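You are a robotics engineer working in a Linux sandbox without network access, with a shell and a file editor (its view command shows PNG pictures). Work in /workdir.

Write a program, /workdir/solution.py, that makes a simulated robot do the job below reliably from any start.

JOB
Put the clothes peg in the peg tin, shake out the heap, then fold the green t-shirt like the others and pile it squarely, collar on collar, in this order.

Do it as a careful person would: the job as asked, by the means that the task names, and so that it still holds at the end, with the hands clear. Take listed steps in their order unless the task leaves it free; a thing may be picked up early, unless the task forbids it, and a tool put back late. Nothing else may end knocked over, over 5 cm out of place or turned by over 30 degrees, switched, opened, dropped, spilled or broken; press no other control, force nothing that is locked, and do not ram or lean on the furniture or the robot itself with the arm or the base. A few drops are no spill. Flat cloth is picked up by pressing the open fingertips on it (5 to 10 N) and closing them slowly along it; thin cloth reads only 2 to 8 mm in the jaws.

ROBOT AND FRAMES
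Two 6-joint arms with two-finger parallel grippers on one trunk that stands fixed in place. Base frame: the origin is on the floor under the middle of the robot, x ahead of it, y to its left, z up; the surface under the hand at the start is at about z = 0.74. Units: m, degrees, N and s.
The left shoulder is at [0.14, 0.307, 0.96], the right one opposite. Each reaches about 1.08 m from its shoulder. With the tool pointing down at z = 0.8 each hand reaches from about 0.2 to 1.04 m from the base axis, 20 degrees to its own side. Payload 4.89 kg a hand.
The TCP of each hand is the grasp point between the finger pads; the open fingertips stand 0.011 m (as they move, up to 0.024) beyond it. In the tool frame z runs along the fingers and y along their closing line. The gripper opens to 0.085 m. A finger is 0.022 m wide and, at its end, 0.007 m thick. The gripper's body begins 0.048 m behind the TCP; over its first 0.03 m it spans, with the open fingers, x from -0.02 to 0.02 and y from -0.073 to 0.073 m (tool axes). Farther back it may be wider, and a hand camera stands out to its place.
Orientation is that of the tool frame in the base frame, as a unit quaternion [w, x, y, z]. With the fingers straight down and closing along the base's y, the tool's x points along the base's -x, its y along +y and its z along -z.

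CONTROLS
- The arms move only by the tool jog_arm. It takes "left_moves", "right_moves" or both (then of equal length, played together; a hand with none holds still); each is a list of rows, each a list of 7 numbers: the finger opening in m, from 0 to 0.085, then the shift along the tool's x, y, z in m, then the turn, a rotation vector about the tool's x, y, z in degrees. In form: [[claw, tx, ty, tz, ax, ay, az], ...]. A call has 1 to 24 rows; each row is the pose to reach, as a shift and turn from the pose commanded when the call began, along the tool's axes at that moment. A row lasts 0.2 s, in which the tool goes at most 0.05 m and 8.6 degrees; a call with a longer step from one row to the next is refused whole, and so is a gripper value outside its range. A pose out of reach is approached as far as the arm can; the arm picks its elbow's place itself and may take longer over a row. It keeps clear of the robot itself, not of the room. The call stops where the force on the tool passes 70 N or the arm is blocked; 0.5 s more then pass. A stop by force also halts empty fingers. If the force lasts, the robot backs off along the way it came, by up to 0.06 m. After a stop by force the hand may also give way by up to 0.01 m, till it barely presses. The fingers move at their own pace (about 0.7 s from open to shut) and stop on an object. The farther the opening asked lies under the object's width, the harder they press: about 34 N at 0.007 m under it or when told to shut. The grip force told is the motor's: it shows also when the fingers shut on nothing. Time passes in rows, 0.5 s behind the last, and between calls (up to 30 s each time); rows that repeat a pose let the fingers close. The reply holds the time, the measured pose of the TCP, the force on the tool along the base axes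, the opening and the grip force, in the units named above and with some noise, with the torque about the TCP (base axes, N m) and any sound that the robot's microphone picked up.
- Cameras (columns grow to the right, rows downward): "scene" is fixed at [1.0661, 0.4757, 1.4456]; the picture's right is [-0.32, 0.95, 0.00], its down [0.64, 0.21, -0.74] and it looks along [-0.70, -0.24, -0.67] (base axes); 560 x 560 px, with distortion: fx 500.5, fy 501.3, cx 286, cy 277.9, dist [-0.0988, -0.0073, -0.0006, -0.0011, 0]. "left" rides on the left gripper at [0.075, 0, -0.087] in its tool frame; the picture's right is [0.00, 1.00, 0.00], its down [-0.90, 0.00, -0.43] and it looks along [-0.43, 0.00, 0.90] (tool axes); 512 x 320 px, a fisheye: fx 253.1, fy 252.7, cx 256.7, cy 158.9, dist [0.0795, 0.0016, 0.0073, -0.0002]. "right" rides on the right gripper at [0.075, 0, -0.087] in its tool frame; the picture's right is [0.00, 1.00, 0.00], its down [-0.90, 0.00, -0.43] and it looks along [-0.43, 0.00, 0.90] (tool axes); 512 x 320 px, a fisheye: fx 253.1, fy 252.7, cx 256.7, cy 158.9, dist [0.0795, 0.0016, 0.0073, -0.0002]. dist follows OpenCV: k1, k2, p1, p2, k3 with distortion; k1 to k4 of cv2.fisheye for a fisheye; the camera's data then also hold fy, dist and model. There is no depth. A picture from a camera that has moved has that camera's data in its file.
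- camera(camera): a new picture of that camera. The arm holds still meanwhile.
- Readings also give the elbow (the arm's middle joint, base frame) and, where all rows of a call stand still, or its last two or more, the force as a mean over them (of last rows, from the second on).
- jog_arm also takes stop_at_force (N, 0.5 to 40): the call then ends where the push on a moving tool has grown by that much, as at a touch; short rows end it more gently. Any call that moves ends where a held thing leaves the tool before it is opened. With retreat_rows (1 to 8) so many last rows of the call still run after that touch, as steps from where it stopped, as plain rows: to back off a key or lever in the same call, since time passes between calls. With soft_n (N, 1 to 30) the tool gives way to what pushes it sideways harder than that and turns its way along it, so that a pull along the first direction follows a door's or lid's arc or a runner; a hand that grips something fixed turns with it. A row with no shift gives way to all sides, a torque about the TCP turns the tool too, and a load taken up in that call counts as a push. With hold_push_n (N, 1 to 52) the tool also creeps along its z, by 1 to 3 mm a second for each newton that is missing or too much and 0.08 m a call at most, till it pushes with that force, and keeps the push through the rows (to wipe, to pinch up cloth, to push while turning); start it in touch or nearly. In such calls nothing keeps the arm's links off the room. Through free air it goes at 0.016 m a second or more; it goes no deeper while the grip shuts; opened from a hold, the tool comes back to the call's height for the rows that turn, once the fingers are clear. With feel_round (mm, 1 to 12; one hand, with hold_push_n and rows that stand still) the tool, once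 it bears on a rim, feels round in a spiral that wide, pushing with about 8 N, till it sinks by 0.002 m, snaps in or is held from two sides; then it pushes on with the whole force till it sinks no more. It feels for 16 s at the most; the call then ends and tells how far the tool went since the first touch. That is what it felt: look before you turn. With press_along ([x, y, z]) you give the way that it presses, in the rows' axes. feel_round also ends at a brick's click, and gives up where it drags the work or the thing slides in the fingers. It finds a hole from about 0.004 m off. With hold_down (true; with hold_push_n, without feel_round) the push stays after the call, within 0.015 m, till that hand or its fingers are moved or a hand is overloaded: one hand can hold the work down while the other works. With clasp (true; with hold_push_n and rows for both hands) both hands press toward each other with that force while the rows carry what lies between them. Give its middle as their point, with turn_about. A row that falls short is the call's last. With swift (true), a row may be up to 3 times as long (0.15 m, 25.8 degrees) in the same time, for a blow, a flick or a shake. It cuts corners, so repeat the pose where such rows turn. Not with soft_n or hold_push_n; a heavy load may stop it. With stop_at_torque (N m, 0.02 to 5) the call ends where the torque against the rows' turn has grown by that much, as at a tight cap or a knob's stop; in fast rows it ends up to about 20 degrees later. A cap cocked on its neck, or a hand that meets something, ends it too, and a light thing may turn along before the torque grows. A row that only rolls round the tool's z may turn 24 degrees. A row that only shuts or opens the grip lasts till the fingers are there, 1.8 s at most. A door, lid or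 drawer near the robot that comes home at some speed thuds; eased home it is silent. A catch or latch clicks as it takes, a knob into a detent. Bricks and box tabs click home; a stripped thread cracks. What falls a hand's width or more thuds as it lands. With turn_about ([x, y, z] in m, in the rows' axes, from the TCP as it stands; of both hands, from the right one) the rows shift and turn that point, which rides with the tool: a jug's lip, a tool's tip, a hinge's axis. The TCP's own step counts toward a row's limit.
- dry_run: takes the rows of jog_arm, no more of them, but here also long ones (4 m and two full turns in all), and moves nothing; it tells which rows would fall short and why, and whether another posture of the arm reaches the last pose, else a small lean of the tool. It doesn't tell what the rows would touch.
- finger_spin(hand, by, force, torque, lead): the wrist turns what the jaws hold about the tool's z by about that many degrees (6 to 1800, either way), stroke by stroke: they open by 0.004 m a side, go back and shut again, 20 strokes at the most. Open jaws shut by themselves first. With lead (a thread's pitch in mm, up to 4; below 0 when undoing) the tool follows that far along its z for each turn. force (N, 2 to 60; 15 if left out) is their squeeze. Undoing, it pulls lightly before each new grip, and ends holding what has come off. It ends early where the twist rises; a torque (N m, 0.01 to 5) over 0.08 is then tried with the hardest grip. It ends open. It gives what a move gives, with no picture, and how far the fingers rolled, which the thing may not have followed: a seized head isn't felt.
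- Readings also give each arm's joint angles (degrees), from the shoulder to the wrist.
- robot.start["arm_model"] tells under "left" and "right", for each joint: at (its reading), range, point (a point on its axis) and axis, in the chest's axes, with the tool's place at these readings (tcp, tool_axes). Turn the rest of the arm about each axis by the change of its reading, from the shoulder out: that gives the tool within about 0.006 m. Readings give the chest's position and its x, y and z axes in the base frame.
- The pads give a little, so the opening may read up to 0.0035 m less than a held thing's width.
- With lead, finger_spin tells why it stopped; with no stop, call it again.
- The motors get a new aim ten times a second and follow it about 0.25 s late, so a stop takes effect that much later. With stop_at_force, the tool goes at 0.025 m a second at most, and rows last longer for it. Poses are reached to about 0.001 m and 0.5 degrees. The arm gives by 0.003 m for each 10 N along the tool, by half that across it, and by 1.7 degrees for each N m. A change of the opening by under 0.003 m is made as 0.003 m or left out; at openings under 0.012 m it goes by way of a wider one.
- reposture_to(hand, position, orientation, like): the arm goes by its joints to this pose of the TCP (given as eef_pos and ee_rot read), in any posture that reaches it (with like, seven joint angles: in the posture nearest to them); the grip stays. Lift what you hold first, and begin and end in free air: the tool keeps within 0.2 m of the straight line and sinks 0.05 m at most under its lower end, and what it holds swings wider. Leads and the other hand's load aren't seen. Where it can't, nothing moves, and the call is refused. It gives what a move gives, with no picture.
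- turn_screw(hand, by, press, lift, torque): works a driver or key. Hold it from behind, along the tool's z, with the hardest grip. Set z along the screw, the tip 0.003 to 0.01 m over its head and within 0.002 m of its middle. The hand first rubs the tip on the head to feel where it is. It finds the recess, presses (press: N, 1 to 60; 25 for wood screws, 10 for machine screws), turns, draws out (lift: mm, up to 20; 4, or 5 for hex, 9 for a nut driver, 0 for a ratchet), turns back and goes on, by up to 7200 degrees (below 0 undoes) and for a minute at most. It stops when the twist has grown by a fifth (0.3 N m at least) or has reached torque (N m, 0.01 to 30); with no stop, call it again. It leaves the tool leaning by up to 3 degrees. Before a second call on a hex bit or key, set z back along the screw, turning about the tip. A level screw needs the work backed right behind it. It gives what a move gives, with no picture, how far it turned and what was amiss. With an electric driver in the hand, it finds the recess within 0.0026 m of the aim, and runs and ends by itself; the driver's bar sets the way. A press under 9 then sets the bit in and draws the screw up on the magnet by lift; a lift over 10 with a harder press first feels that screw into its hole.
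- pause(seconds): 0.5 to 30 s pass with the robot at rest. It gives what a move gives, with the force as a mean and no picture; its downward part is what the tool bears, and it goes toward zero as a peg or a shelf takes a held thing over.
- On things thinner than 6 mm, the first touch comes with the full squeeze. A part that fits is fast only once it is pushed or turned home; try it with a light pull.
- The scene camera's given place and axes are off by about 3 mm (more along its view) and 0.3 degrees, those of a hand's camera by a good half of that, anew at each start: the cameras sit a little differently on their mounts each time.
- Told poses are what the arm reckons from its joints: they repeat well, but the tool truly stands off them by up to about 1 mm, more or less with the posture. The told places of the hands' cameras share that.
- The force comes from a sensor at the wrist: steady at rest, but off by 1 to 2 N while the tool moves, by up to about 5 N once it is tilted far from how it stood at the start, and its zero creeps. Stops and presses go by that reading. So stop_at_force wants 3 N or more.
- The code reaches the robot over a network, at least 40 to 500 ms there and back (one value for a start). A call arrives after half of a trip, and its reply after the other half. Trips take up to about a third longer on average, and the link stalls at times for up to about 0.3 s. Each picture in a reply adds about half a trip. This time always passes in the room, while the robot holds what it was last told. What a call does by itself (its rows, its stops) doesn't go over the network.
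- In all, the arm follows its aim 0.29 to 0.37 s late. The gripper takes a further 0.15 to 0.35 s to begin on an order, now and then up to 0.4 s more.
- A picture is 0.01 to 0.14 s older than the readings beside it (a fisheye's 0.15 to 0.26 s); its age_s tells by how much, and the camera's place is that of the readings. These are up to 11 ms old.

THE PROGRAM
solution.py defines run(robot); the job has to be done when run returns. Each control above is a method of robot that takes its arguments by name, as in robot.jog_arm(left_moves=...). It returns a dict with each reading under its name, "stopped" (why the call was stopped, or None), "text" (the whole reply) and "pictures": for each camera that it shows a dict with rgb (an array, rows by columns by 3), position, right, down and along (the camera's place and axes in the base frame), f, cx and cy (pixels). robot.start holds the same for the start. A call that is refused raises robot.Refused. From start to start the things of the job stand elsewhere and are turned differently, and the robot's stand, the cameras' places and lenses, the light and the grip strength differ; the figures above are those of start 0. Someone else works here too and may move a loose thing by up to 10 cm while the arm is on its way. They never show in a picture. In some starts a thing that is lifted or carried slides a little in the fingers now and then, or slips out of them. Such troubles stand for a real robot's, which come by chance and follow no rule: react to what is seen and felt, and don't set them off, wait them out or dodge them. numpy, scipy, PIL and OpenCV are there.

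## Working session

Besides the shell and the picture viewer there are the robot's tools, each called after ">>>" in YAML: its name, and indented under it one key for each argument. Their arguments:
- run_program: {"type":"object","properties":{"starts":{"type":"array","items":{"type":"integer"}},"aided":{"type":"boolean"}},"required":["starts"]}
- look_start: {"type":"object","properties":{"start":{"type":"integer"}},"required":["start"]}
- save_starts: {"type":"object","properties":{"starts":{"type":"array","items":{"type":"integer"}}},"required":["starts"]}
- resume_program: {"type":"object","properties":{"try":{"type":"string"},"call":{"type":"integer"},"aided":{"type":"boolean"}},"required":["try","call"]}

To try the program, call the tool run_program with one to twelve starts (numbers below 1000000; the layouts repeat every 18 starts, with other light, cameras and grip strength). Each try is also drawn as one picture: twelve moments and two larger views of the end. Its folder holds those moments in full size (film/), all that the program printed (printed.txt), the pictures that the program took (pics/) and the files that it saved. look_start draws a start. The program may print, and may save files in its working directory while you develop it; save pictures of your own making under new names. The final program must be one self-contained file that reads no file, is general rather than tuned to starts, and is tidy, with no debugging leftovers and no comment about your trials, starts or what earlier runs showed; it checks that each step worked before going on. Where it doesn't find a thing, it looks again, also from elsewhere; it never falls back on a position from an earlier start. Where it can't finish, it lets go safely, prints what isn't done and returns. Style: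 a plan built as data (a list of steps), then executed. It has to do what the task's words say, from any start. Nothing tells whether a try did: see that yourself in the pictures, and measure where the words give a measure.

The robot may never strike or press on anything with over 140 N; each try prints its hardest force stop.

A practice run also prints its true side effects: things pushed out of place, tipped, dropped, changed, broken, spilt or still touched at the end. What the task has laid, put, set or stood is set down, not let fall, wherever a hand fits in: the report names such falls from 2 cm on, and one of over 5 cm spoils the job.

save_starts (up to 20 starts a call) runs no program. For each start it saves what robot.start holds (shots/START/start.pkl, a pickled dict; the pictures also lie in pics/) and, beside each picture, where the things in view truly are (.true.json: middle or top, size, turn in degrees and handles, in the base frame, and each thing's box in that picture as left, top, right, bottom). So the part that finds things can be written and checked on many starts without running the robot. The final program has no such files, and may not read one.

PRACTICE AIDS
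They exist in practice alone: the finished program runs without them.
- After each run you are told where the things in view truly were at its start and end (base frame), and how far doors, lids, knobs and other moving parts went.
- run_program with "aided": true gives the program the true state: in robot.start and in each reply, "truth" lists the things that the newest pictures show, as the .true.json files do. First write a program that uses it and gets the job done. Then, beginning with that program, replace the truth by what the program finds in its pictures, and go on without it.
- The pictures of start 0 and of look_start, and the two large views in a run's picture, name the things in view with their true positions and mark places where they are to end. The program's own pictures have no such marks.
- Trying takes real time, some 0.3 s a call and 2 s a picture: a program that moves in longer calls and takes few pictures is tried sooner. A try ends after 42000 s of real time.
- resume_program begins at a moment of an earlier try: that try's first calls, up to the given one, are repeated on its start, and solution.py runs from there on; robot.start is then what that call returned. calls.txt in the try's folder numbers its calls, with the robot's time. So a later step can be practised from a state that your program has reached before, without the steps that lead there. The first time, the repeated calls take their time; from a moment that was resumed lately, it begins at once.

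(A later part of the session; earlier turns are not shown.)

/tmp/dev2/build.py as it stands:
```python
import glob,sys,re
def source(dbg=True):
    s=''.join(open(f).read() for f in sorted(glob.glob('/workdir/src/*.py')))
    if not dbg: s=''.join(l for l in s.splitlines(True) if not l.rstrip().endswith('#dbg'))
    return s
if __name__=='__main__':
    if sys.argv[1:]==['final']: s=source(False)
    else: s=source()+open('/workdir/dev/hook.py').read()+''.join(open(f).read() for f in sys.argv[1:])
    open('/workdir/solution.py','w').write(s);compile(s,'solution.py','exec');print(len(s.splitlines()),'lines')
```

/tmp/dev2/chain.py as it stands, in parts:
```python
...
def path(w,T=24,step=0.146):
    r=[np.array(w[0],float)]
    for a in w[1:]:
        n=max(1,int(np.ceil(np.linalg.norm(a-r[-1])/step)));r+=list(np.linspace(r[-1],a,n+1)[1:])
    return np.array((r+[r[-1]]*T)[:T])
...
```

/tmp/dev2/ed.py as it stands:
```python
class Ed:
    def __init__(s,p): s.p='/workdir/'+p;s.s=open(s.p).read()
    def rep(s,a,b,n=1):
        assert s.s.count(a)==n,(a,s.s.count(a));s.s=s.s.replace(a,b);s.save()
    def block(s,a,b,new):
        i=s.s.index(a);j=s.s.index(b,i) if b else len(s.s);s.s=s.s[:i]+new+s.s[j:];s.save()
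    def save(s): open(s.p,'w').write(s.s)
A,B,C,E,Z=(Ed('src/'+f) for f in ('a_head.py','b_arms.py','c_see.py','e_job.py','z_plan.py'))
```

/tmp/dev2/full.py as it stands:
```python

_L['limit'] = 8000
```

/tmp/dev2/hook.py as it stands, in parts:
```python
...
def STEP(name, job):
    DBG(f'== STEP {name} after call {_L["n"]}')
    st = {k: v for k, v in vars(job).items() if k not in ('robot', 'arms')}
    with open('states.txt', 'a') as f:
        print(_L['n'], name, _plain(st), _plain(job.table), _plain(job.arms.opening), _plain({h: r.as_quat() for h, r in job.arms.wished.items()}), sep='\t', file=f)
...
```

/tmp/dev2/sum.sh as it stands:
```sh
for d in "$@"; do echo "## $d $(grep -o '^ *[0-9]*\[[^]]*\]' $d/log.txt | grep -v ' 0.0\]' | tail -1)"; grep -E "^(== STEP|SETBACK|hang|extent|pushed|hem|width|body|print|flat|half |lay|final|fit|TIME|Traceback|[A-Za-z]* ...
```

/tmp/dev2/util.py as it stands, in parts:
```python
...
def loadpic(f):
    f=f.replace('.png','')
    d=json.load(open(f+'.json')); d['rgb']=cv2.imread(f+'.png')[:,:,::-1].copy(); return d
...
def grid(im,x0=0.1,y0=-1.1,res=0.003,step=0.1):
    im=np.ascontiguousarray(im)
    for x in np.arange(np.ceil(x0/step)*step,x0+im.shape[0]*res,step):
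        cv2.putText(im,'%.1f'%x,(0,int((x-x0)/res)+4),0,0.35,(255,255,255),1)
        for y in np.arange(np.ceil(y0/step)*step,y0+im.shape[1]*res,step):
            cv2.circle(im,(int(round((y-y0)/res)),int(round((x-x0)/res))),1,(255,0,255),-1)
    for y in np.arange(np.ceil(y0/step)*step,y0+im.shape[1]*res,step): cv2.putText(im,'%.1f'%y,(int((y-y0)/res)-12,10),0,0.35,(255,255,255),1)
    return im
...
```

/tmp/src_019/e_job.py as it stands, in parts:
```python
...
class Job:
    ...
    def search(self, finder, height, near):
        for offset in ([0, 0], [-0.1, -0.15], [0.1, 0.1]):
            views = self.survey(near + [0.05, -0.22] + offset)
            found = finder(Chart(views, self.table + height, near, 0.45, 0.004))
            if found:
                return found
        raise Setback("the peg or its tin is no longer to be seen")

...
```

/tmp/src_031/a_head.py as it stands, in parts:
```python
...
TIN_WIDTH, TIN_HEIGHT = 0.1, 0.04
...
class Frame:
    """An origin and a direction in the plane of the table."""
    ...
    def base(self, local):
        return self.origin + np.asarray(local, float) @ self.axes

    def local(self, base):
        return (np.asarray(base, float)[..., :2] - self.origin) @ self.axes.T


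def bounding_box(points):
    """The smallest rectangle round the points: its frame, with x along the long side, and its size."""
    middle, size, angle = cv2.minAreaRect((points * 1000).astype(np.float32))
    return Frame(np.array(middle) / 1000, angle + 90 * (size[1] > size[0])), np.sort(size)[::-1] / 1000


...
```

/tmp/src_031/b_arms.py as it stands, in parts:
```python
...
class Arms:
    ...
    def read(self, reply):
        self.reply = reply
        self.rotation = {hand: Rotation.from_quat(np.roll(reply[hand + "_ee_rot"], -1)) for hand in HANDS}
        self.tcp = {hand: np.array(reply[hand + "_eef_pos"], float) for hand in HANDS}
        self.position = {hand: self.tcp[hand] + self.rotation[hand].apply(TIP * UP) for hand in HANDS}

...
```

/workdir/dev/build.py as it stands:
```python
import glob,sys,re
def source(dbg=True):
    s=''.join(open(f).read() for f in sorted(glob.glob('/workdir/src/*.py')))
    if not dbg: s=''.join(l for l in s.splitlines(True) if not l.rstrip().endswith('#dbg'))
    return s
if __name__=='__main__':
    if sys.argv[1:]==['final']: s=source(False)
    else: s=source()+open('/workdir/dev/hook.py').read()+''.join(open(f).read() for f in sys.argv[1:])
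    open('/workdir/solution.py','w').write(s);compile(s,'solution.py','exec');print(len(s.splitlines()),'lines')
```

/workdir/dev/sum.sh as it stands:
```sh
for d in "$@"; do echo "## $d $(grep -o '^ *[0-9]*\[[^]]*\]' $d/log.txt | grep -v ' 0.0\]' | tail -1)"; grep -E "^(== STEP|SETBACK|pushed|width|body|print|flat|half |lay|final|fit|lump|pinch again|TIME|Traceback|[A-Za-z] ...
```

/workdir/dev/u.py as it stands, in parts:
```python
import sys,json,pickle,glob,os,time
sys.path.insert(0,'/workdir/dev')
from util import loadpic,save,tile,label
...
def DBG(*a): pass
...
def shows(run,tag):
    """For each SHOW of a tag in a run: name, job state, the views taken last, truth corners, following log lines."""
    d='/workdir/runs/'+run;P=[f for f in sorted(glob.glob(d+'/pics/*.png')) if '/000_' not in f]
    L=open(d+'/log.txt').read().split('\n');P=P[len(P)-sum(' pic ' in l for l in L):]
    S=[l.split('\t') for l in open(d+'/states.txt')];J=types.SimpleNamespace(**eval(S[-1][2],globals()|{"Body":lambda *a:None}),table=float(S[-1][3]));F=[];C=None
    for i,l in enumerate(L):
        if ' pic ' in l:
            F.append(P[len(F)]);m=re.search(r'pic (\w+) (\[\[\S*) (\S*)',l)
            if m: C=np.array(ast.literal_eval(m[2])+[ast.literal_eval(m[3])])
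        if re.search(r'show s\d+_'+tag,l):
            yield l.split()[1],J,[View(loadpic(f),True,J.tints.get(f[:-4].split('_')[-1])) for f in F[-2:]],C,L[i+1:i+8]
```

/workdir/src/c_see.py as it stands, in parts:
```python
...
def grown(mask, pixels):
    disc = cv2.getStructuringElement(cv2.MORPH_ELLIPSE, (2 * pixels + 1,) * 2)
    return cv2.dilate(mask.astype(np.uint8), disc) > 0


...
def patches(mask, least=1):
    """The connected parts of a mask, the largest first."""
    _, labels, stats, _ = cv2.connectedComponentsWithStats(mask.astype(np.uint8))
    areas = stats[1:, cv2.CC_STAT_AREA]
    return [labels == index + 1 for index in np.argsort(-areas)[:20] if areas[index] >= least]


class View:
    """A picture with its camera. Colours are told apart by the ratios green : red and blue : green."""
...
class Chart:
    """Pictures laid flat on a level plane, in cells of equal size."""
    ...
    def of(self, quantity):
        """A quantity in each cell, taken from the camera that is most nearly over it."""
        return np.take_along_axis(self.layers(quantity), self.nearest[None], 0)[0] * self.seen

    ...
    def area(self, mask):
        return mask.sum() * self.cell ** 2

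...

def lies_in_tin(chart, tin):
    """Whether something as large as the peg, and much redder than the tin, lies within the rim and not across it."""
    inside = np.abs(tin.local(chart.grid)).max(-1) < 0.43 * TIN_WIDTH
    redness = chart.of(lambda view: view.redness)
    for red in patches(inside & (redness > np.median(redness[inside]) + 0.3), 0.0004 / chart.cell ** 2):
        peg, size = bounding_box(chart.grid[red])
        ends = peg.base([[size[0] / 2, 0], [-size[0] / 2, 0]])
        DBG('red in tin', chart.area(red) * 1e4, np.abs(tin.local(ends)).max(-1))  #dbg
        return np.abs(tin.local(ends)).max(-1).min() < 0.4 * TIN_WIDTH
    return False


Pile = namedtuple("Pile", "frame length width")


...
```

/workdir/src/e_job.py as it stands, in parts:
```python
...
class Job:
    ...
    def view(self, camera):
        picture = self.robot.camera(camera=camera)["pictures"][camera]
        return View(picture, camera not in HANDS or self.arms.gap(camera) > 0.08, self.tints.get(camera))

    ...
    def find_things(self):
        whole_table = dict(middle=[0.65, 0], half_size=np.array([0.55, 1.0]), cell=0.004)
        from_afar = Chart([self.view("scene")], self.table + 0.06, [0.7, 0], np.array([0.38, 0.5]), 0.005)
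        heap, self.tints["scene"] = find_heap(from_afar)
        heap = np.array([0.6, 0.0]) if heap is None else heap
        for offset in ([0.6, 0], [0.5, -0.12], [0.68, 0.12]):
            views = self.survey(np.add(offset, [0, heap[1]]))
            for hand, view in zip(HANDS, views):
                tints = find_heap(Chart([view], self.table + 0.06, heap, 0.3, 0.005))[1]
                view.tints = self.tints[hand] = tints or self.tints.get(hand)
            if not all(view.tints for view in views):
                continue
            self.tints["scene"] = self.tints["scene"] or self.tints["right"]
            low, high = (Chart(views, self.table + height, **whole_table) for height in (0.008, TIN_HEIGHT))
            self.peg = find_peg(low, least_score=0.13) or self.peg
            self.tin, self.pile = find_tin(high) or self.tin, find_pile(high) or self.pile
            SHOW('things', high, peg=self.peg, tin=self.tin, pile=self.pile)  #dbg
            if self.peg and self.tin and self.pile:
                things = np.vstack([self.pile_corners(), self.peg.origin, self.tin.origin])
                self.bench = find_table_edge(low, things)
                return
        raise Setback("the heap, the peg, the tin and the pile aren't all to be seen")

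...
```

```bash
cd /workdir && cat > /tmp/it2.py <<'EOF'
import sys; sys.path.insert(0,'/workdir/dev')
from u import *
R=[]
for d in sorted(glob.glob('/workdir/runs/0[23]*_start*')):
    if not os.path.exists(d+'/log.txt'): continue
    L=open(d+'/log.txt').read().split('\n')
    P=[f for f in sorted(glob.glob(d+'/pics/*.png')) if '/000_' not in f]
    P=P[len(P)-sum(' pic ' in l for l in L):];F=[];first=L[0].startswith('== STEP find')
    if not first: continue
    try: table=float(open(d+'/states.txt').readlines()[-1].split('\t')[3])
    except Exception: continue
    for l in L:
        if ' pic ' in l:
            if len(F)>=len(P): break
            F.append(P[len(F)])
        m=re.search(r'show s\d+_tin Frame\(\[([-\d.]+), ([-\d.]+)\],([-\d.]+)',l)
        if not m or 'left' not in F[-1]: continue
        tin=Frame([float(m[1]),float(m[2])],float(m[3]))
        ch=Chart([View(loadpic(F[-1]))],(0.74 if first else table)+0.04,tin.origin,0.07,0.002)
        inside=np.abs(tin.local(ch.grid)).max(-1)<0.43*0.1;r=ch.of(lambda v:v.redness)
        red=inside&(r>np.median(r[inside])+0.3)
        out=[]
        for g in (0,2,3):
            ps=[p&red for p in patches(grown(red,g) if g else red)]
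            if ps:
                p=max(ps,key=lambda p:p.sum())
                peg,size=bounding_box(ch.grid[p]);ends=peg.base([[size[0]/2,0],[-size[0]/2,0]])
                out.append((round(ch.area(p)*1e4,1),np.abs(tin.local(ends)).max(-1).round(3).tolist()))
            else: out.append((0,None))
        R.append((first,d[-14:],out,F[-1]));first=False
for k in range(3):
    print(k,'empty',np.sort([r[2][k][0] for r in R if r[0]])[-6:],'later',np.sort([r[2][k][0] for r in R if not r[0] and r[2][0][0]>0.5])[:8],len(R))
for r in R:
    if not r[0] and r[2][0][0]<5: print(r)
EOF
python3 /tmp/it2.py
```

```text
0 empty [0.  0.  0.  0.  0.  0.3] later [2.2 2.2 2.3 2.6 2.9 4.  4.4 5. ] 211
1 empty [0.  0.  0.  0.  0.  0.3] later [2.2 2.2 2.3 2.6 2.9 4.4 4.9 5. ] 211
2 empty [0.  0.  0.  0.  0.  0.3] later [2.2 2.2 2.3 2.6 2.9 4.4 4.9 5. ] 211
(False, 'uns/020_start0', [(np.float64(2.2), [0.039, 0.043]), (np.float64(2.2), [0.039, 0.043]), (np.float64(2.2), [0.039, 0.043])], '/workdir/runs/020_start0/pics/034_left.png')
(False, 'uns/020_start0', [(np.float64(2.9), [0.048, 0.044]), (np.float64(2.9), [0.048, 0.044]), (np.float64(2.9), [0.048, 0.044])], '/workdir/runs/020_start0/pics/077_left.png')
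(False, 'uns/020_start0', [(np.float64(2.3), [0.039, 0.043]), (np.float64(2.3), [0.039, 0.043]), (np.float64(2.3), [0.039, 0.043])], '/workdir/runs/020_start0/pics/119_left.png')
(False, 'uns/020_start0', [(np.float64(2.2), [0.039, 0.043]), (np.float64(2.2), [0.039, 0.043]), (np.float64(2.2), [0.039, 0.043])], '/workdir/runs/020_start0/pics/160_left.png')
(False, 'uns/020_start1', [(np.float64(0.4), [0.023, 0.026]), (np.float64(0.4), [0.023, 0.026]), (np.float64(0.4), [0.023, 0.026])], '/workdir/runs/020_start1/pics/033_left.png')
(False, 'ns/020_start10', [(np.float64(2.6), [0.033, 0.042]), (np.float64(2.6), [0.033, 0.042]), (np.float64(2.6), [0.033, 0.042])], '/workdir/runs/020_start10/pics/034_left.png')
(False, 'ns/020_start13', [(0, None), (0, None), (0, None)], '/workdir/runs/020_start13/pics/034_left.png')
(False, 'uns/020_start3', [(0, None), (0, None), (0, None)], '/workdir/runs/020_start3/pics/033_left.png')
(False, 'uns/020_start3', [(0, None), (0, None), (0, None)], '/workdir/runs/020_start3/pics/049_left.png')
(False, 'uns/020_start4', [(0, None), (0, None), (0, None)], '/workdir/runs/020_start4/pics/034_left.png')
(False, 'uns/020_start5', [(0, None), (0, None), (0, None)], '/workdir/runs/020_start5/pics/033_left.png')
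(False, 'uns/020_start6', [(0, None), (0, None), (0, None)], '/workdir/runs/020_start6/pics/030_left.png')
(False, 'uns/020_start6', [(0, None), (0, None), (0, None)], '/workdir/runs/020_start6/pics/052_left.png')
(False, 'uns/020_start7', [(0, None), (0, None), (0, None)], '/workdir/runs/020_start7/pics/033_left.png')
(False, 'uns/020_start8', [(0, None), (0, None), (0, None)], '/workdir/runs/020_start8/pics/034_left.png')
(False, 'uns/020_start8', [(0, None), (0, None), (0, None)], '/workdir/runs/020_start8/pics/048_left.png')
(False, 'uns/021_start0', [(0, None), (0, None), (0, None)], '/workdir/runs/021_start0/pics/034_left.png')
(False, 'uns/021_start3', [(np.float64(4.4), [0.046, 0.047]), (np.float64(4.4), [0.046, 0.047]), (np.float64(4.4), [0.046, 0.047])], '/workdir/runs/021_start3/pics/033_left.png')
(False, 'uns/021_start9', [(0, None), (0, None), (0, None)], '/workdir/runs/021_start9/pics/032_left.png')
(False, 'ns/022_start19', [(0, None), (0, None), (0, None)], '/workdir/runs/022_start19/pics/030_left.png')
(False, 'ns/022_start57', [(0, None), (0, None), (0, None)], '/workdir/runs/022_start57/pics/030_left.png')
(False, 'ns/024_start73', [(0, None), (0, None), (0, None)], '/workdir/runs/024_start73/pics/030_left.png')
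(False, 'ns/024_start73', [(0, None), (0, None), (0, None)], '/workdir/runs/024_start73/pics/045_left.png')
(False, 'ns/024_start73', [(0, None), (0, None), (0, None)], '/workdir/runs/024_start73/pics/059_left.png')
(False, 'ns/024_start73', [(0, None), (0, None), (0, None)], '/workdir/runs/024_start73/pics/073_left.png')
(False, 'ns/024_start73', [(0, None), (0, None), (0, None)], '/workdir/runs/024_start73/pics/087_left.png')
(False, 'ns/024_start73', [(0, None), (0, None), (0, None)], '/workdir/runs/024_start73/pics/110_left.png')
(False, 'ns/024_start73', [(0, None), (0, None), (0, None)], '/workdir/runs/024_start73/pics/119_left.png')
(False, 'ns/024_start73', [(0, None), (0, None), (0, None)], '/workdir/runs/024_start73/pics/127_left.png')
(False, 'ns/024_start73', [(0, None), (0, None), (0, None)], '/workdir/runs/024_start73/pics/135_left.png')
(False, 'ns/024_start73', [(0, None), (0, None), (0, None)], '/workdir/runs/024_start73/pics/143_left.png')
(False, 'ns/027_start11', [(0, None), (0, None), (0, None)], '/workdir/runs/027_start11/pics/040_left.png')
(False, 'ns/027_start11', [(0, None), (0, None), (0, None)], '/workdir/runs/027_start11/pics/083_left.png')
(False, 'ns/027_start11', [(0, None), (0, None), (0, None)], '/workdir/runs/027_start11/pics/124_left.png')
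(False, 'ns/027_start11', [(0, None), (0, None), (0, None)], '/workdir/runs/027_start11/pics/164_left.png')
(False, 's/027_start139', [(0, None), (0, None), (0, None)], '/workdir/runs/027_start139/pics/039_left.png')
(False, 's/027_start139', [(0, None), (0, None), (0, None)], '/workdir/runs/027_start139/pics/060_left.png')
(False, 's/027_start139', [(0, None), (0, None), (0, None)], '/workdir/runs/027_start139/pics/077_left.png')
(False, 's/027_start139', [(0, None), (0, None), (0, None)], '/workdir/runs/027_start139/pics/093_left.png')
(False, 'uns/027_start7', [(0, None), (0, None), (0, None)], '/workdir/runs/027_start7/pics/032_left.png')
(False, 'uns/027_start7', [(0, None), (0, None), (0, None)], '/workdir/runs/027_start7/pics/056_left.png')
(False, 'ns/027_start73', [(0, None), (0, None), (0, None)], '/workdir/runs/027_start73/pics/039_left.png')
(False, 'ns/027_start73', [(0, None), (0, None), (0, None)], '/workdir/runs/027_start73/pics/060_left.png')
(False, 'ns/027_start73', [(0, None), (0, None), (0, None)], '/workdir/runs/027_start73/pics/077_left.png')
(False, 'ns/027_start73', [(0, None), (0, None), (0, None)], '/workdir/runs/027_start73/pics/093_left.png')
(False, 'uns/027_start9', [(0, None), (0, None), (0, None)], '/workdir/runs/027_start9/pics/038_left.png')
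(False, 'uns/027_start9', [(0, None), (0, None), (0, None)], '/workdir/runs/027_start9/pics/058_left.png')
(False, 'uns/027_start9', [(0, None), (0, None), (0, None)], '/workdir/runs/027_start9/pics/074_left.png')
(False, 'uns/027_start9', [(0, None), (0, None), (0, None)], '/workdir/runs/027_start9/pics/092_left.png')
(False, 'ns/029_start11', [(0, None), (0, None), (0, None)], '/workdir/runs/029_start11/pics/038_left.png')
(False, 's/029_start139', [(0, None), (0, None), (0, None)], '/workdir/runs/029_start139/pics/039_left.png')
(False, 's/029_start139', [(0, None), (0, None), (0, None)], '/workdir/runs/029_start139/pics/085_left.png')
(False, 's/029_start139', [(0, None), (0, None), (0, None)], '/workdir/runs/029_start139/pics/088_left.png')
(False, 's/029_start139', [(0, None), (0, None), (0, None)], '/workdir/runs/029_start139/pics/115_left.png')
(False, 's/029_start139', [(0, None), (0, None), (0, None)], '/workdir/runs/029_start139/pics/117_left.png')
(False, 's/029_start139', [(0, None), (0, None), (0, None)], '/workdir/runs/029_start139/pics/143_left.png')
(False, 'ns/029_start73', [(0, None), (0, None), (0, None)], '/workdir/runs/029_start73/pics/040_left.png')
(False, 'uns/029_start9', [(0, None), (0, None), (0, None)], '/workdir/runs/029_start9/pics/038_left.png')
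(False, 'uns/029_start9', [(0, None), (0, None), (0, None)], '/workdir/runs/029_start9/pics/068_left.png')
(False, 'uns/029_start9', [(0, None), (0, None), (0, None)], '/workdir/runs/029_start9/pics/114_left.png')
(False, 'uns/029_start9', [(0, None), (0, None), (0, None)], '/workdir/runs/029_start9/pics/145_left.png')
(False, 's/030_start139', [(0, None), (0, None), (0, None)], '/workdir/runs/030_start139/pics/039_left.png')
(False, 'uns/030_start7', [(0, None), (0, None), (0, None)], '/workdir/runs/030_start7/pics/039_left.png')
(False, 'ns/030_start73', [(0, None), (0, None), (0, None)], '/workdir/runs/030_start73/pics/039_left.png')
(False, 'uns/030_start9', [(0, None), (0, None), (0, None)], '/workdir/runs/030_start9/pics/018_left.png')
(False, 'uns/030_start9', [(0, None), (0, None), (0, None)], '/workdir/runs/030_start9/pics/040_left.png')
(False, 's/032_start301', [(0, None), (0, None), (0, None)], '/workdir/runs/032_start301/pics/030_left.png')
(False, 's/032_start306', [(np.float64(4.0), [0.025, 0.024]), (np.float64(4.9), [0.026, 0.027]), (np.float64(4.9), [0.026, 0.027])], '/workdir/runs/032_start306/pics/034_left.png')
(False, 's/032_start308', [(0, None), (0, None), (0, None)], '/workdir/runs/032_start308/pics/029_left.png')
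```

```bash
cd /workdir && python3 dev/mont.py 3 512 320 runs/020_start0/pics/034_left.png runs/020_start0/pics/077_left.png runs/020_start10/pics/034_left.png runs/021_start3/pics/033_left.png runs/032_start306/pics/034_left.png runs/020_start1/pics/033_left.png; grep -n -i "setback\|red in tin" runs/032_start30{1,6,8}/log.txt | cut -c1-160
```

```text
runs/032_start301/log.txt:32:SETBACK the peg isn't between the fingers
runs/032_start301/log.txt:69:red in tin 7.72 [0.024 0.026]
runs/032_start306/log.txt:43:SETBACK the peg isn't in the tin
runs/032_start306/log.txt:51:red in tin 4.96 [0.027 0.026]
runs/032_start308/log.txt:32:SETBACK the peg isn't between the fingers
runs/032_start308/log.txt:64:red in tin 8.6 [0.025 0.027]
```

View /workdir/dev/v.png

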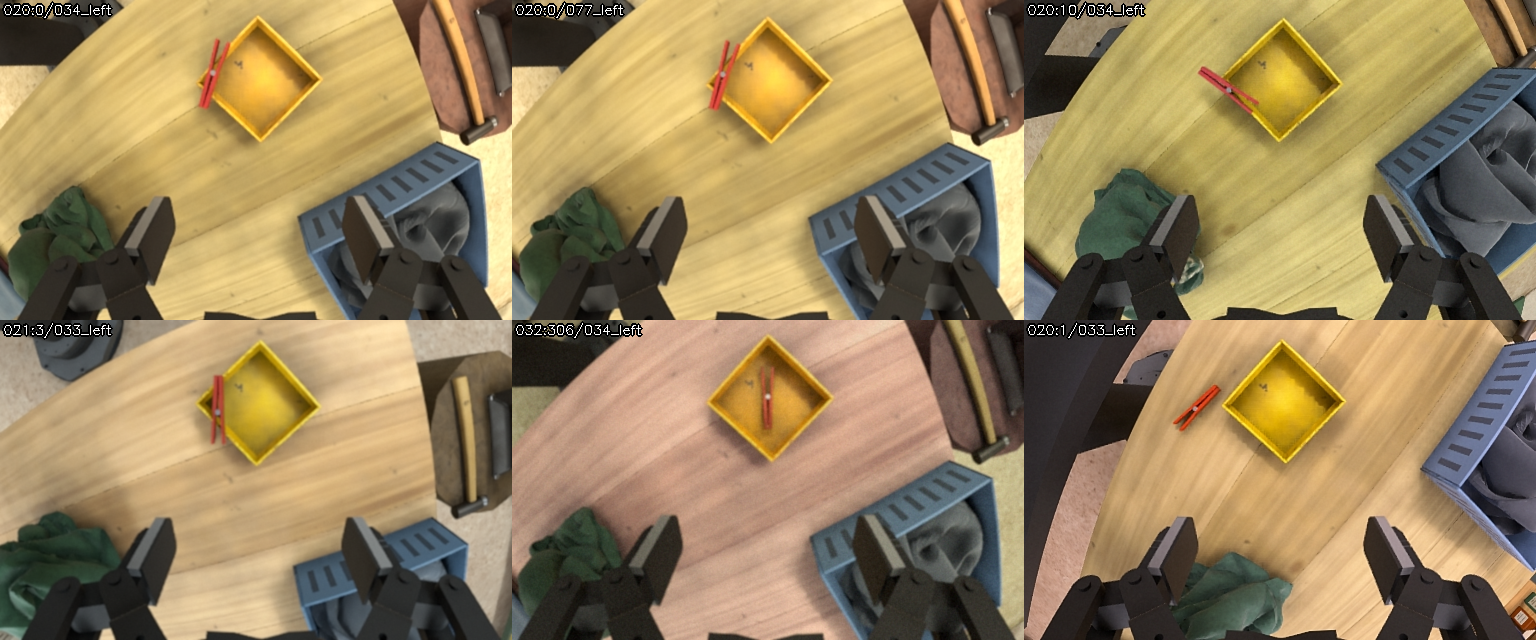

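```bash
cd /workdir && sed -i 's/np.abs(tin.local(ends)).max(-1).round(3).tolist()))/np.abs(tin.local(ends)).max(-1).round(3).tolist(),round(float(size[0]),3)))/' /tmp/it2.py && python3 - <<'EOF'
s=open('/tmp/it2.py').read()
s=s[:s.index("for k in range(3):")]
s+='''
X=sorted([(r[2][1][2],float(r[2][1][0]),r[2][1][1],r[1]) for r in R if r[2][1][1]])
for x in X[:14]: print(x)
print(X[-1],len(X))
'''
exec(s)
EOF
```

```text
(0.0, 0.0, [0.029, 0.029], 'ns/022_start32')
(0.004, 0.3, [0.024, 0.024], 'uns/020_start1')
(0.006, 0.4, [0.023, 0.026], 'uns/020_start1')
(0.029, 2.2, [0.039, 0.043], 'uns/020_start0')
(0.029, 2.2, [0.039, 0.043], 'uns/020_start0')
(0.029, 2.3, [0.039, 0.043], 'uns/020_start0')
(0.037, 2.9, [0.048, 0.044], 'uns/020_start0')
(0.041, 4.4, [0.046, 0.047], 'uns/021_start3')
(0.044, 2.6, [0.033, 0.042], 'ns/020_start10')
(0.054, 5.8, [0.024, 0.019], 's/032_start300')
(0.058, 8.1, [0.005, 0.042], 'ns/020_start12')
(0.062, 7.5, [0.02, 0.046], 'ns/021_start14')
(0.064, 4.9, [0.026, 0.027], 's/032_start306')
(0.064, 5.3, [0.024, 0.026], 'ns/022_start19')
(0.069, 8.8, [0.025, 0.024], 'uns/020_start5') 86
```

```bash
cd /workdir/dev && python3 - <<'EOF'
from ed import *
C.block('def lies_in_tin(chart, tin):','Pile = namedtuple','''def lies_in_tin(chart, tin):
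    """Whether something about as long as the peg, and much redder than the tin, lies within the rim, not across it."""
    inside = np.abs(tin.local(chart.grid)).max(-1) < 0.43 * TIN_WIDTH
    redness = chart.of(lambda view: view.redness)
    red = inside & (redness > np.median(redness[inside]) + 0.3)
    for patch in patches(grown(red, 2), 0.0006 / chart.cell ** 2):
        peg, size = bounding_box(chart.grid[patch & red])
        ends = peg.base([[size[0] / 2, 0], [-size[0] / 2, 0]])
        DBG('red in tin', chart.area(patch) * 1e4, size, np.abs(tin.local(ends)).max(-1))  #dbg
        return size[0] > 0.048 and np.abs(tin.local(ends)).max(-1).min() < 0.4 * TIN_WIDTH
    return False


''')
E.rep('for offset in ([0.6, 0], [0.5, -0.12], [0.68, 0.12]):','for offset in ([0.6, 0], [0.5, -0.12], [0.68, 0.12], [0.68, -0.1]):')
EOF
cd /workdir && python3 dev/build.py && python3 - <<'EOF'
s=open('/tmp/it2.py').read()
s=s[:s.index("for k in range(3):")].replace("R.append((first,d[-14:],out,F[-1]))","R.append((first,d[-14:],out,F[-1],lies_in_tin(ch,tin)))")
s+='''
print(sum(r[4] for r in R))
for r in R:
    if r[2][1][1] and r[4]!=(r[2][1][2]>0.05): print(r)
'''
exec(s)
EOF
cat dev/u.py | head -30; D=0 P=1 python3 dev/fake.py 0 3 | uniq | cut -c1-100
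```

```text
1600 lines
77
import sys,json,pickle,glob,os,time
sys.path.insert(0,'/workdir/dev')
from util import loadpic,save,tile,label
import build
def DBG(*a): pass
def SHOW(*a,**k): pass
exec(compile(build.source(),'src','exec'))
np.set_printoptions(precision=3,suppress=True,linewidth=200)
def truth(s):
    T={}
    for c in ['scene','left','right']:
        for t in json.load(open(f'/workdir/shots/{s}/pics/000_{c}.true.json'))['things']:
            if 'centre' in t:T[t['name']]=t
    return T
def rgb(ch): return np.ascontiguousarray(np.dstack([ch.of(lambda v:v.rgb[...,k]) for k in range(3)]).astype(np.uint8))
def px(ch,p): q=(np.asarray(p)[:2]-ch.corner)/ch.cell; return (int(round(q[1])),int(round(q[0])))
def poly(im,ch,pts,col=(255,0,0),closed=False): cv2.polylines(im,[np.array([px(ch,p) for p in pts])],closed,col,1)
def box(im,ch,f,l,w,col=(255,0,0)): poly(im,ch,f.base(np.array([[1,0],[0,0],[1,0],[1,1],[-1,1],[-1,-1],[1,-1]])*[l/2,w/2]),col,True)
import re,ast,types
def shows(run,tag):
    """For each SHOW of a tag in a run: name, job state, the views taken last, truth corners, following log lines."""
    d='/workdir/runs/'+run;P=[f for f in sorted(glob.glob(d+'/pics/*.png')) if '/000_' not in f]
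    L=open(d+'/log.txt').read().split('\n');P=P[len(P)-sum(' pic ' in l for l in L):]
    S=[l.split('\t') for l in open(d+'/states.txt')];J=types.SimpleNamespace(**eval(S[-1][2],globals()|{"Body":lambda *a:None}),table=float(S[-1][3]));F=[];C=None
    for i,l in enumerate(L):
        if ' pic ' in l:
            F.append(P[len(F)]);m=re.search(r'pic (\w+) (\[\[\S*) (\S*)',l)
            if m: C=np.array(ast.literal_eval(m[2])+[ast.literal_eval(m[3])])
        if re.search(r'show s\d+_'+tag,l):
            yield l.split()[1],J,[View(loadpic(f),True,J.tints.get(f[:-4].split('_')[-1])) for f in F[-2:]],C,L[i+1:i+8]
Done: the peg is in its tin and the green t-shirt lies folded on the pile.
# 0
 92[   7|199.4] REACH right row 5 [0.99 0.07 0.78] 0.824 90 -120 REACH right row 6 [0.99 0.07 0.8 ] 
115[   8|244.0] REACH right row 4 [ 0.35 -0.43  0.83] 0.195 90 -114
Done: the peg is in its tin and the green t-shirt lies folded on the pile.
# 3
 92[   7|196.0] REACH right row 4 [1.01 0.   0.78] 0.823 90 -116 REACH right row 5 [1.03 0.02 0.78] 
```

```bash
cd /workdir && python3 dev/build.py dev/full.py && cat dev/full.py
```

```text
1609 lines

_L['limit'] = 13500
_misfit = Job.misfit
def _misfit2(self, outline):
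    m = _misfit(self, outline)
    DBG('fit =', m)
    if m >= self.leniency: self.has_lump()
    return m
Job.misfit = _misfit2
```

>>> run_program:
  starts: [300,221]
  aided: true

```text
start 300: the program ran to its end; ended at 566 s after 238 calls; force stops 0; side effects: none; picture: runs/042_start300/film.png
truly, at the start (base frame, m): clothes peg middle [0.759, 0.41, 0.756], turned 0.0 degrees; peg tin top [0.928, 0.453, 0.754], turned -141.0 degrees; green work t-shirt middle [0.771, 0.093, 0.804], its own corners (two of the hem, then the upper outer ends) [[0.717, 0.166, 0.751], [0.742, 0.13, 0.751], [0.684, 0.095, 0.767], [0.688, 0.112, 0.751]], the middle of its top edge [0.782, 0.076, 0.846], 10% lying open; folded blue t-shirt middle [0.478, -0.26, 0.779], turned 151.0 degrees; folded red t-shirt middle [0.473, -0.265, 0.759], turned 149.0 degrees
truly, at the end (base frame, m): clothes peg middle [0.922, 0.449, 0.76], turned -5.0 degrees; peg tin top [0.928, 0.453, 0.754], turned -141.0 degrees; green work t-shirt middle [0.49, -0.244, 0.802], its own corners (two of the hem, then the upper outer ends) [[0.438, -0.35, 0.791], [0.379, -0.351, 0.797], [0.552, -0.32, 0.804], [0.447, -0.298, 0.791]], the middle of its top edge [0.369, -0.385, 0.791], 27% lying open; peg tin middle [0.928, 0.453, 0.77], turned -141.0 degrees; grey work shorts middle [1.24, 0.359, 0.789], its own corners (two of the hem, then the upper outer ends) [[1.177, 0.334, 0.756], [1.243, 0.248, 0.756], [1.343, 0.407, 0.756], [1.2, 0.416, 0.756]], the middle of its top edge [1.216, 0.479, 0.756], 20% lying open; small laundry basket middle [1.242, 0.358, 0.795], turned -122.0 degrees; folded blue t-shirt middle [0.478, -0.26, 0.779], turned 151.0 degrees; folded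 red t-shirt middle [0.473, -0.265, 0.759], turned 149.0 degrees
Setback in 'see that the peg is still in the tin': the tin isn't to be seen
Done: the peg is in its tin and the green t-shirt lies folded on the pile.

start 221: the program ran to its end; ended at 593 s after 261 calls; force stops 0; side effects: none; picture: runs/042_start221/film.png
truly, at the start (base frame, m): clothes peg middle [0.544, 0.269, 0.742], turned 117.0 degrees; peg tin top [0.631, 0.394, 0.74], turned -91.0 degrees; green work t-shirt middle [0.716, 0.035, 0.776], its own corners (two of the hem, then the upper outer ends) [[0.827, 0.031, 0.738], [0.702, 0.008, 0.737], [0.816, 0.127, 0.739], [0.789, -0.038, 0.737]], the middle of its top edge [0.602, 0.078, 0.739], 12% lying open; peg tin middle [0.631, 0.394, 0.756], turned -91.0 degrees; folded blue t-shirt middle [0.618, -0.428, 0.765], turned 174.0 degrees; folded red t-shirt middle [0.612, -0.436, 0.745], turned 173.0 degrees
truly, at the end (base frame, m): clothes peg middle [0.633, 0.391, 0.746], turned 134.0 degrees; peg tin top [0.631, 0.394, 0.74], turned -91.0 degrees; green work t-shirt middle [0.623, -0.408, 0.787], its own corners (two of the hem, then the upper outer ends) [[0.635, -0.556, 0.776], [0.589, -0.551, 0.777], [0.694, -0.473, 0.784], [0.565, -0.439, 0.776]], the middle of its top edge [0.593, -0.59, 0.776], 28% lying open; peg tin middle [0.631, 0.394, 0.756], turned -91.0 degrees; grey work shorts middle [0.998, 0.498, 0.775], its own corners (two of the hem, then the upper outer ends) [[0.954, 0.448, 0.742], [1.051, 0.4, 0.742], [1.068, 0.589, 0.742], [0.936, 0.531, 0.742]], the middle of its top edge [0.922, 0.594, 0.742], 20% lying open; small laundry basket middle [1.0, 0.498, 0.781], turned -95.0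 degrees; folded blue t-shirt middle [0.618, -0.428, 0.765], turned 174.0 degrees; folded red t-shirt middle [0.612, -0.436, 0.745], turned 173.0 degrees
Setback in 'put the peg in the tin': the peg isn't between the fingers
Setback in 'shake it out and spread it': the shirt doesn't come to lie open
Done: the peg is in its tin and the green t-shirt lies folded on the pile.
```

```bash
cd /workdir; bash dev/sum.sh runs/042_* | cut -c1-220; grep -n "STEP see that" runs/042_start300/log.txt; awk '/STEP see that/{f=1} f' runs/042_start300/log.txt | cut -c1-220
```

```text
## runs/042_start221 260[5907|593.0]
SETBACK the peg isn't between the fingers;[take the 42;[take it b 63;width 0.475;width 0.540;width 0.748;width 0.593;width 0.484;[shake it 118;SETBACK the shirt doesn't come to lie open;[take the 123;[take it b 147;width
## runs/042_start300 237[5370|565.2]
[take the 34;[take it b 55;width 0.587;width 0.749;width 0.710;width 0.433;[shake it 100;body 0.411 0.077 0.054;flat 0.625 0.64 0.625 None False;width 0.416;body 0.433 0.049 0.052;flat 0.586 0.6 0.625 None False;width 0.
321:== STEP see that the peg is still in the tin after call 222
349:== STEP see that the peg is still in the tin after call 236
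== STEP see that the peg is still in the tin after call 222
223[5349|548.9] 6 sw l:[0.988 0.439 0.972] F[0 0 0] g85.3 
224[5350|  0.0] pic left [[0.438,-0.35,0.791],[0.379,-0.351,0.797],[0.552,-0.32,0.804],[0.447,-0.298,0.791]] [0.369,-0.385,0.791] 0.27 0.84
tin score 0.2
   show s25_tin
225[5351|  0.0] pic scene [[0.438,-0.35,0.791],[0.379,-0.351,0.797],[0.552,-0.32,0.804],[0.447,-0.298,0.791]] [0.369,-0.385,0.791] 0.27 0.84
tin score 0.4835
226[5353|552.1] 3 sw l:[0.98  0.454 1.052] F[0 0 0] g85.3 
227[5354|  0.0] pic left [[0.438,-0.35,0.791],[0.379,-0.351,0.797],[0.552,-0.32,0.804],[0.447,-0.298,0.791]] [0.369,-0.385,0.791] 0.27 0.84
tin score 0.2
   show s26_tin
228[5356|  0.0] pic scene [[0.438,-0.35,0.791],[0.379,-0.351,0.797],[0.552,-0.32,0.804],[0.447,-0.298,0.791]] [0.369,-0.385,0.791] 0.27 0.84
tin score 0.5819
229[5358|555.3] 3 sw l:[0.986 0.445 1.132] F[0 0 1] g85.3 
230[5359|  0.0] pic left [[0.438,-0.35,0.791],[0.379,-0.351,0.797],[0.552,-0.32,0.804],[0.447,-0.298,0.791]] [0.369,-0.385,0.791] 0.27 0.84
tin score 0.2
   show s27_tin
231[5361|  0.0] pic scene [[0.438,-0.35,0.791],[0.379,-0.351,0.797],[0.552,-0.32,0.804],[0.447,-0.298,0.791]] [0.369,-0.385,0.791] 0.27 0.84
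tin score 0.5318
232[5363|558.6] 3 sw l:[0.983 0.446 1.21 ] F[0 1 0] g85.3 
233[5364|  0.0] pic left [[0.438,-0.35,0.791],[0.379,-0.351,0.797],[0.552,-0.32,0.804],[0.447,-0.298,0.791]] [0.369,-0.385,0.791] 0.27 0.84
tin score 0.2
   show s28_tin
234[5365|  0.0] pic scene [[0.438,-0.35,0.791],[0.379,-0.351,0.797],[0.552,-0.32,0.804],[0.447,-0.298,0.791]] [0.369,-0.385,0.791] 0.27 0.84
tin score 0.4874
SETBACK the tin isn't to be seen
235[5367|561.7] 2  l:[0.983 0.446 1.21 ] F[0 0 0] g85.3 r:[ 0.527 -0.254  1.193] F[ 0  0 -1] g85.3 
236[5368|563.4] 4 sw l:[0.983 0.446 1.21 ] F[1 1 1] g85.3 r:[ 0.527 -0.254  1.193] F[ 0  0 -1] g85.3 
== STEP see that the peg is still in the tin after call 236
237[5370|565.2] 4 sw l:[0.981 0.456 0.973] F[0 0 0] g85.3 
238[5370|  0.0] pic left [[0.438,-0.35,0.791],[0.379,-0.351,0.797],[0.552,-0.32,0.804],[0.447,-0.298,0.791]] [0.369,-0.385,0.791] 0.27 0.84
tin score 0.3573
   show s29_tin Frame([0.9325, 0.4475],40.000)
red in tin 12.28 [0.055 0.013] [0.026 0.016]
END
```

View /workdir/runs/042_start300/film.png

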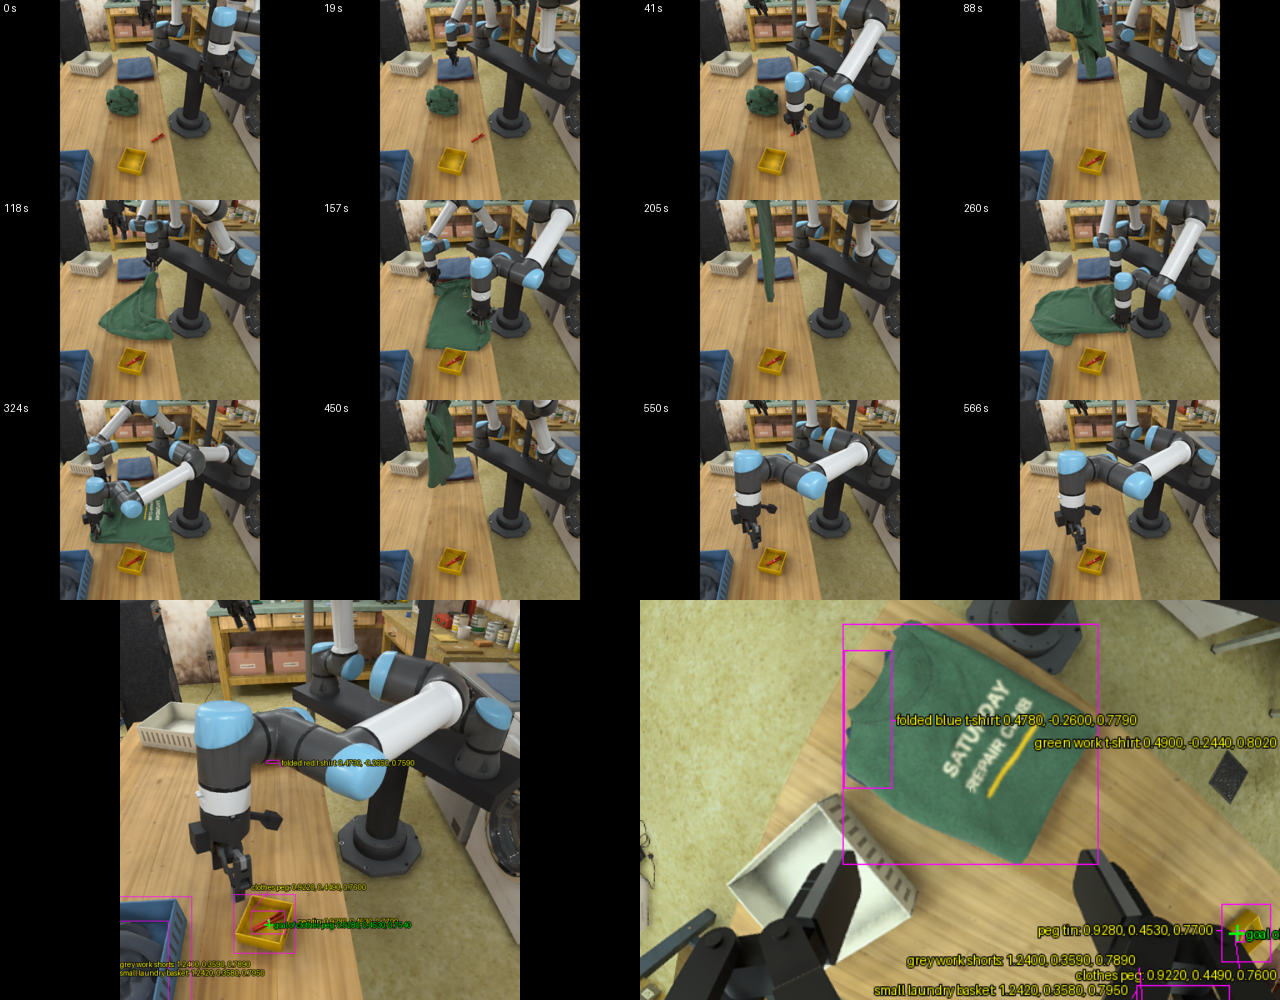

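```bash
cd /workdir && L=$(ls runs/042_start300/pics/*_left.png | tail -5); echo $L; python3 dev/mont.py 3 512 320 $L; grep -n "tin score" runs/042_start300/log.txt | head -12; grep -n "^fit\|^lump\|^flat\|^body\|^half\|SETBACK\|^width\|^hem" runs/042_start221/log.txt runs/042_start300/log.txt | cut -d/ -f2- | cut -c1-150
```

```text
runs/042_start300/pics/265_left.png runs/042_start300/pics/268_left.png runs/042_start300/pics/271_left.png runs/042_start300/pics/274_left.png runs/042_start300/pics/279_left.png
13:tin score 0.4413
28:tin score 0.2525
43:tin score 0.7061
50:tin score 0.2775
324:tin score 0.2
327:tin score 0.4835
330:tin score 0.2
333:tin score 0.5819
336:tin score 0.2
339:tin score 0.5318
342:tin score 0.2
345:tin score 0.4874
042_start221/log.txt:35:SETBACK the peg isn't between the fingers
042_start221/log.txt:104:hem? 0.3966 0.0609
042_start221/log.txt:113:width 0.4759
042_start221/log.txt:119:hem? 0.4258 0.0774
042_start221/log.txt:128:width 0.5401
042_start221/log.txt:134:hem? 0.4262 0.0402
042_start221/log.txt:143:width 0.7481
042_start221/log.txt:149:hem? 0.2338 0.0706
042_start221/log.txt:158:width 0.5939
042_start221/log.txt:164:hem? 0.4502 0.0418
042_start221/log.txt:174:width 0.4846
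042_start221/log.txt:184:SETBACK the shirt doesn't come to lie open
042_start221/log.txt:223:hem? 0.3702 0.0739
042_start221/log.txt:232:width 0.5408
042_start221/log.txt:238:hem? 0.4092 0.0404
042_start221/log.txt:247:width 0.7492
042_start221/log.txt:253:hem? 0.3367 0.0522
042_start221/log.txt:262:width 0.7039
042_start221/log.txt:268:hem? 0.4604 0.0198
042_start221/log.txt:278:width 0.455
042_start221/log.txt:287:body 0.47 -0.0206 0.0107
042_start221/log.txt:289:flat 0.8873 0.89 0.8873 None True
042_start221/log.txt:296:width 0.4403
042_start221/log.txt:304:body 0.4743 -0.0329 0.0101
042_start221/log.txt:307:flat 0.8449 0.86 0.9034 0.6266 True
042_start221/log.txt:309:half place -1 0.56 [0.39 0.08] 50.0 [ 0 14 10 27] [0.016 0.022 0.03  0.042]
042_start221/log.txt:315:width 0.4294
042_start221/log.txt:329:half 0.3562 [-0.247  0.237] -0.0033 -0.0348 -0.0151 0.0103
042_start221/log.txt:351:fit 0.9278 [-6 -6 -2  3] [2 9] [3 1 8 1] [27 14] -0.7346
042_start221/log.txt:352:fit = 1.09
042_start221/log.txt:357:lump 0.0423
042_start221/log.txt:374:fit 0.9374 [-8  2 -2  6] [8 3] [ 1  1 11  2] [13 13] -0.5402
042_start221/log.txt:375:fit = 0.7366
042_start221/log.txt:380:lump 0.0455
042_start300/log.txt:86:hem? 0.2854 0.0786
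042_start300/log.txt:95:width 0.5874
042_start300/log.txt:101:hem? 0.5359 0.044
042_start300/log.txt:110:width 0.7491
042_start300/log.txt:116:hem? 0.3279 0.0499
042_start300/log.txt:125:width 0.7107
042_start300/log.txt:131:hem? 0.4483 0.0193
042_start300/log.txt:141:width 0.4334
042_start300/log.txt:150:body 0.4115 0.0771 0.054
042_start300/log.txt:152:flat 0.6257 0.64 0.6257 None False
042_start300/log.txt:159:width 0.4163
042_start300/log.txt:167:body 0.4334 0.0495 0.0523
042_start300/log.txt:169:flat 0.5865 0.6 0.6257 None False
042_start300/log.txt:176:width 0.4605
042_start300/log.txt:184:body 0.4606 -0.1739 0.0539
042_start300/log.txt:187:flat 0.6093 0.62 0.8365 0.5676 False
042_start300/log.txt:194:width 0.4125
042_start300/log.txt:202:body 0.4409 -0.1516 0.0292
042_start300/log.txt:205:flat 0.5903 0.6 0.8365 0.5638 False
042_start300/log.txt:212:width 0.4223
042_start300/log.txt:220:body 0.4363 -0.106 0.0092
042_start300/log.txt:223:flat 0.5765 0.59 0.8365 0.5803 True
042_start300/log.txt:225:half place -1 0.56 [0.25 0.06] 80.0 [14 20 27  0] [0.018 0.02  0.028 0.03 ]
042_start300/log.txt:231:width 0.4284
042_start300/log.txt:245:half 0.3636 [-0.237  0.229] -0.005 -0.0213 -0.0269 0.0088
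042_start300/log.txt:267:fit 0.9142 [-11  -8 -11  10] [-3 15] [3 2 8 4] [26 10] -1.1315
042_start300/log.txt:268:fit = 1.0236
042_start300/log.txt:273:lump 0.0448
042_start300/log.txt:290:fit 0.8952 [-5 -2 -2 15] [-1 17] [ 6  1 10  3] [33 10] -1.4395
042_start300/log.txt:291:fit = 1.3234
042_start300/log.txt:296:lump 0.0442
042_start300/log.txt:313:fit 0.9153 [-6 -2  0  8] [5 9] [ 3  1 13  3] [15 12] 0.9619
042_start300/log.txt:314:fit = 0.9961
042_start300/log.txt:319:lump 0.0543
042_start300/log.txt:346:SETBACK the tin isn't to be seen
```

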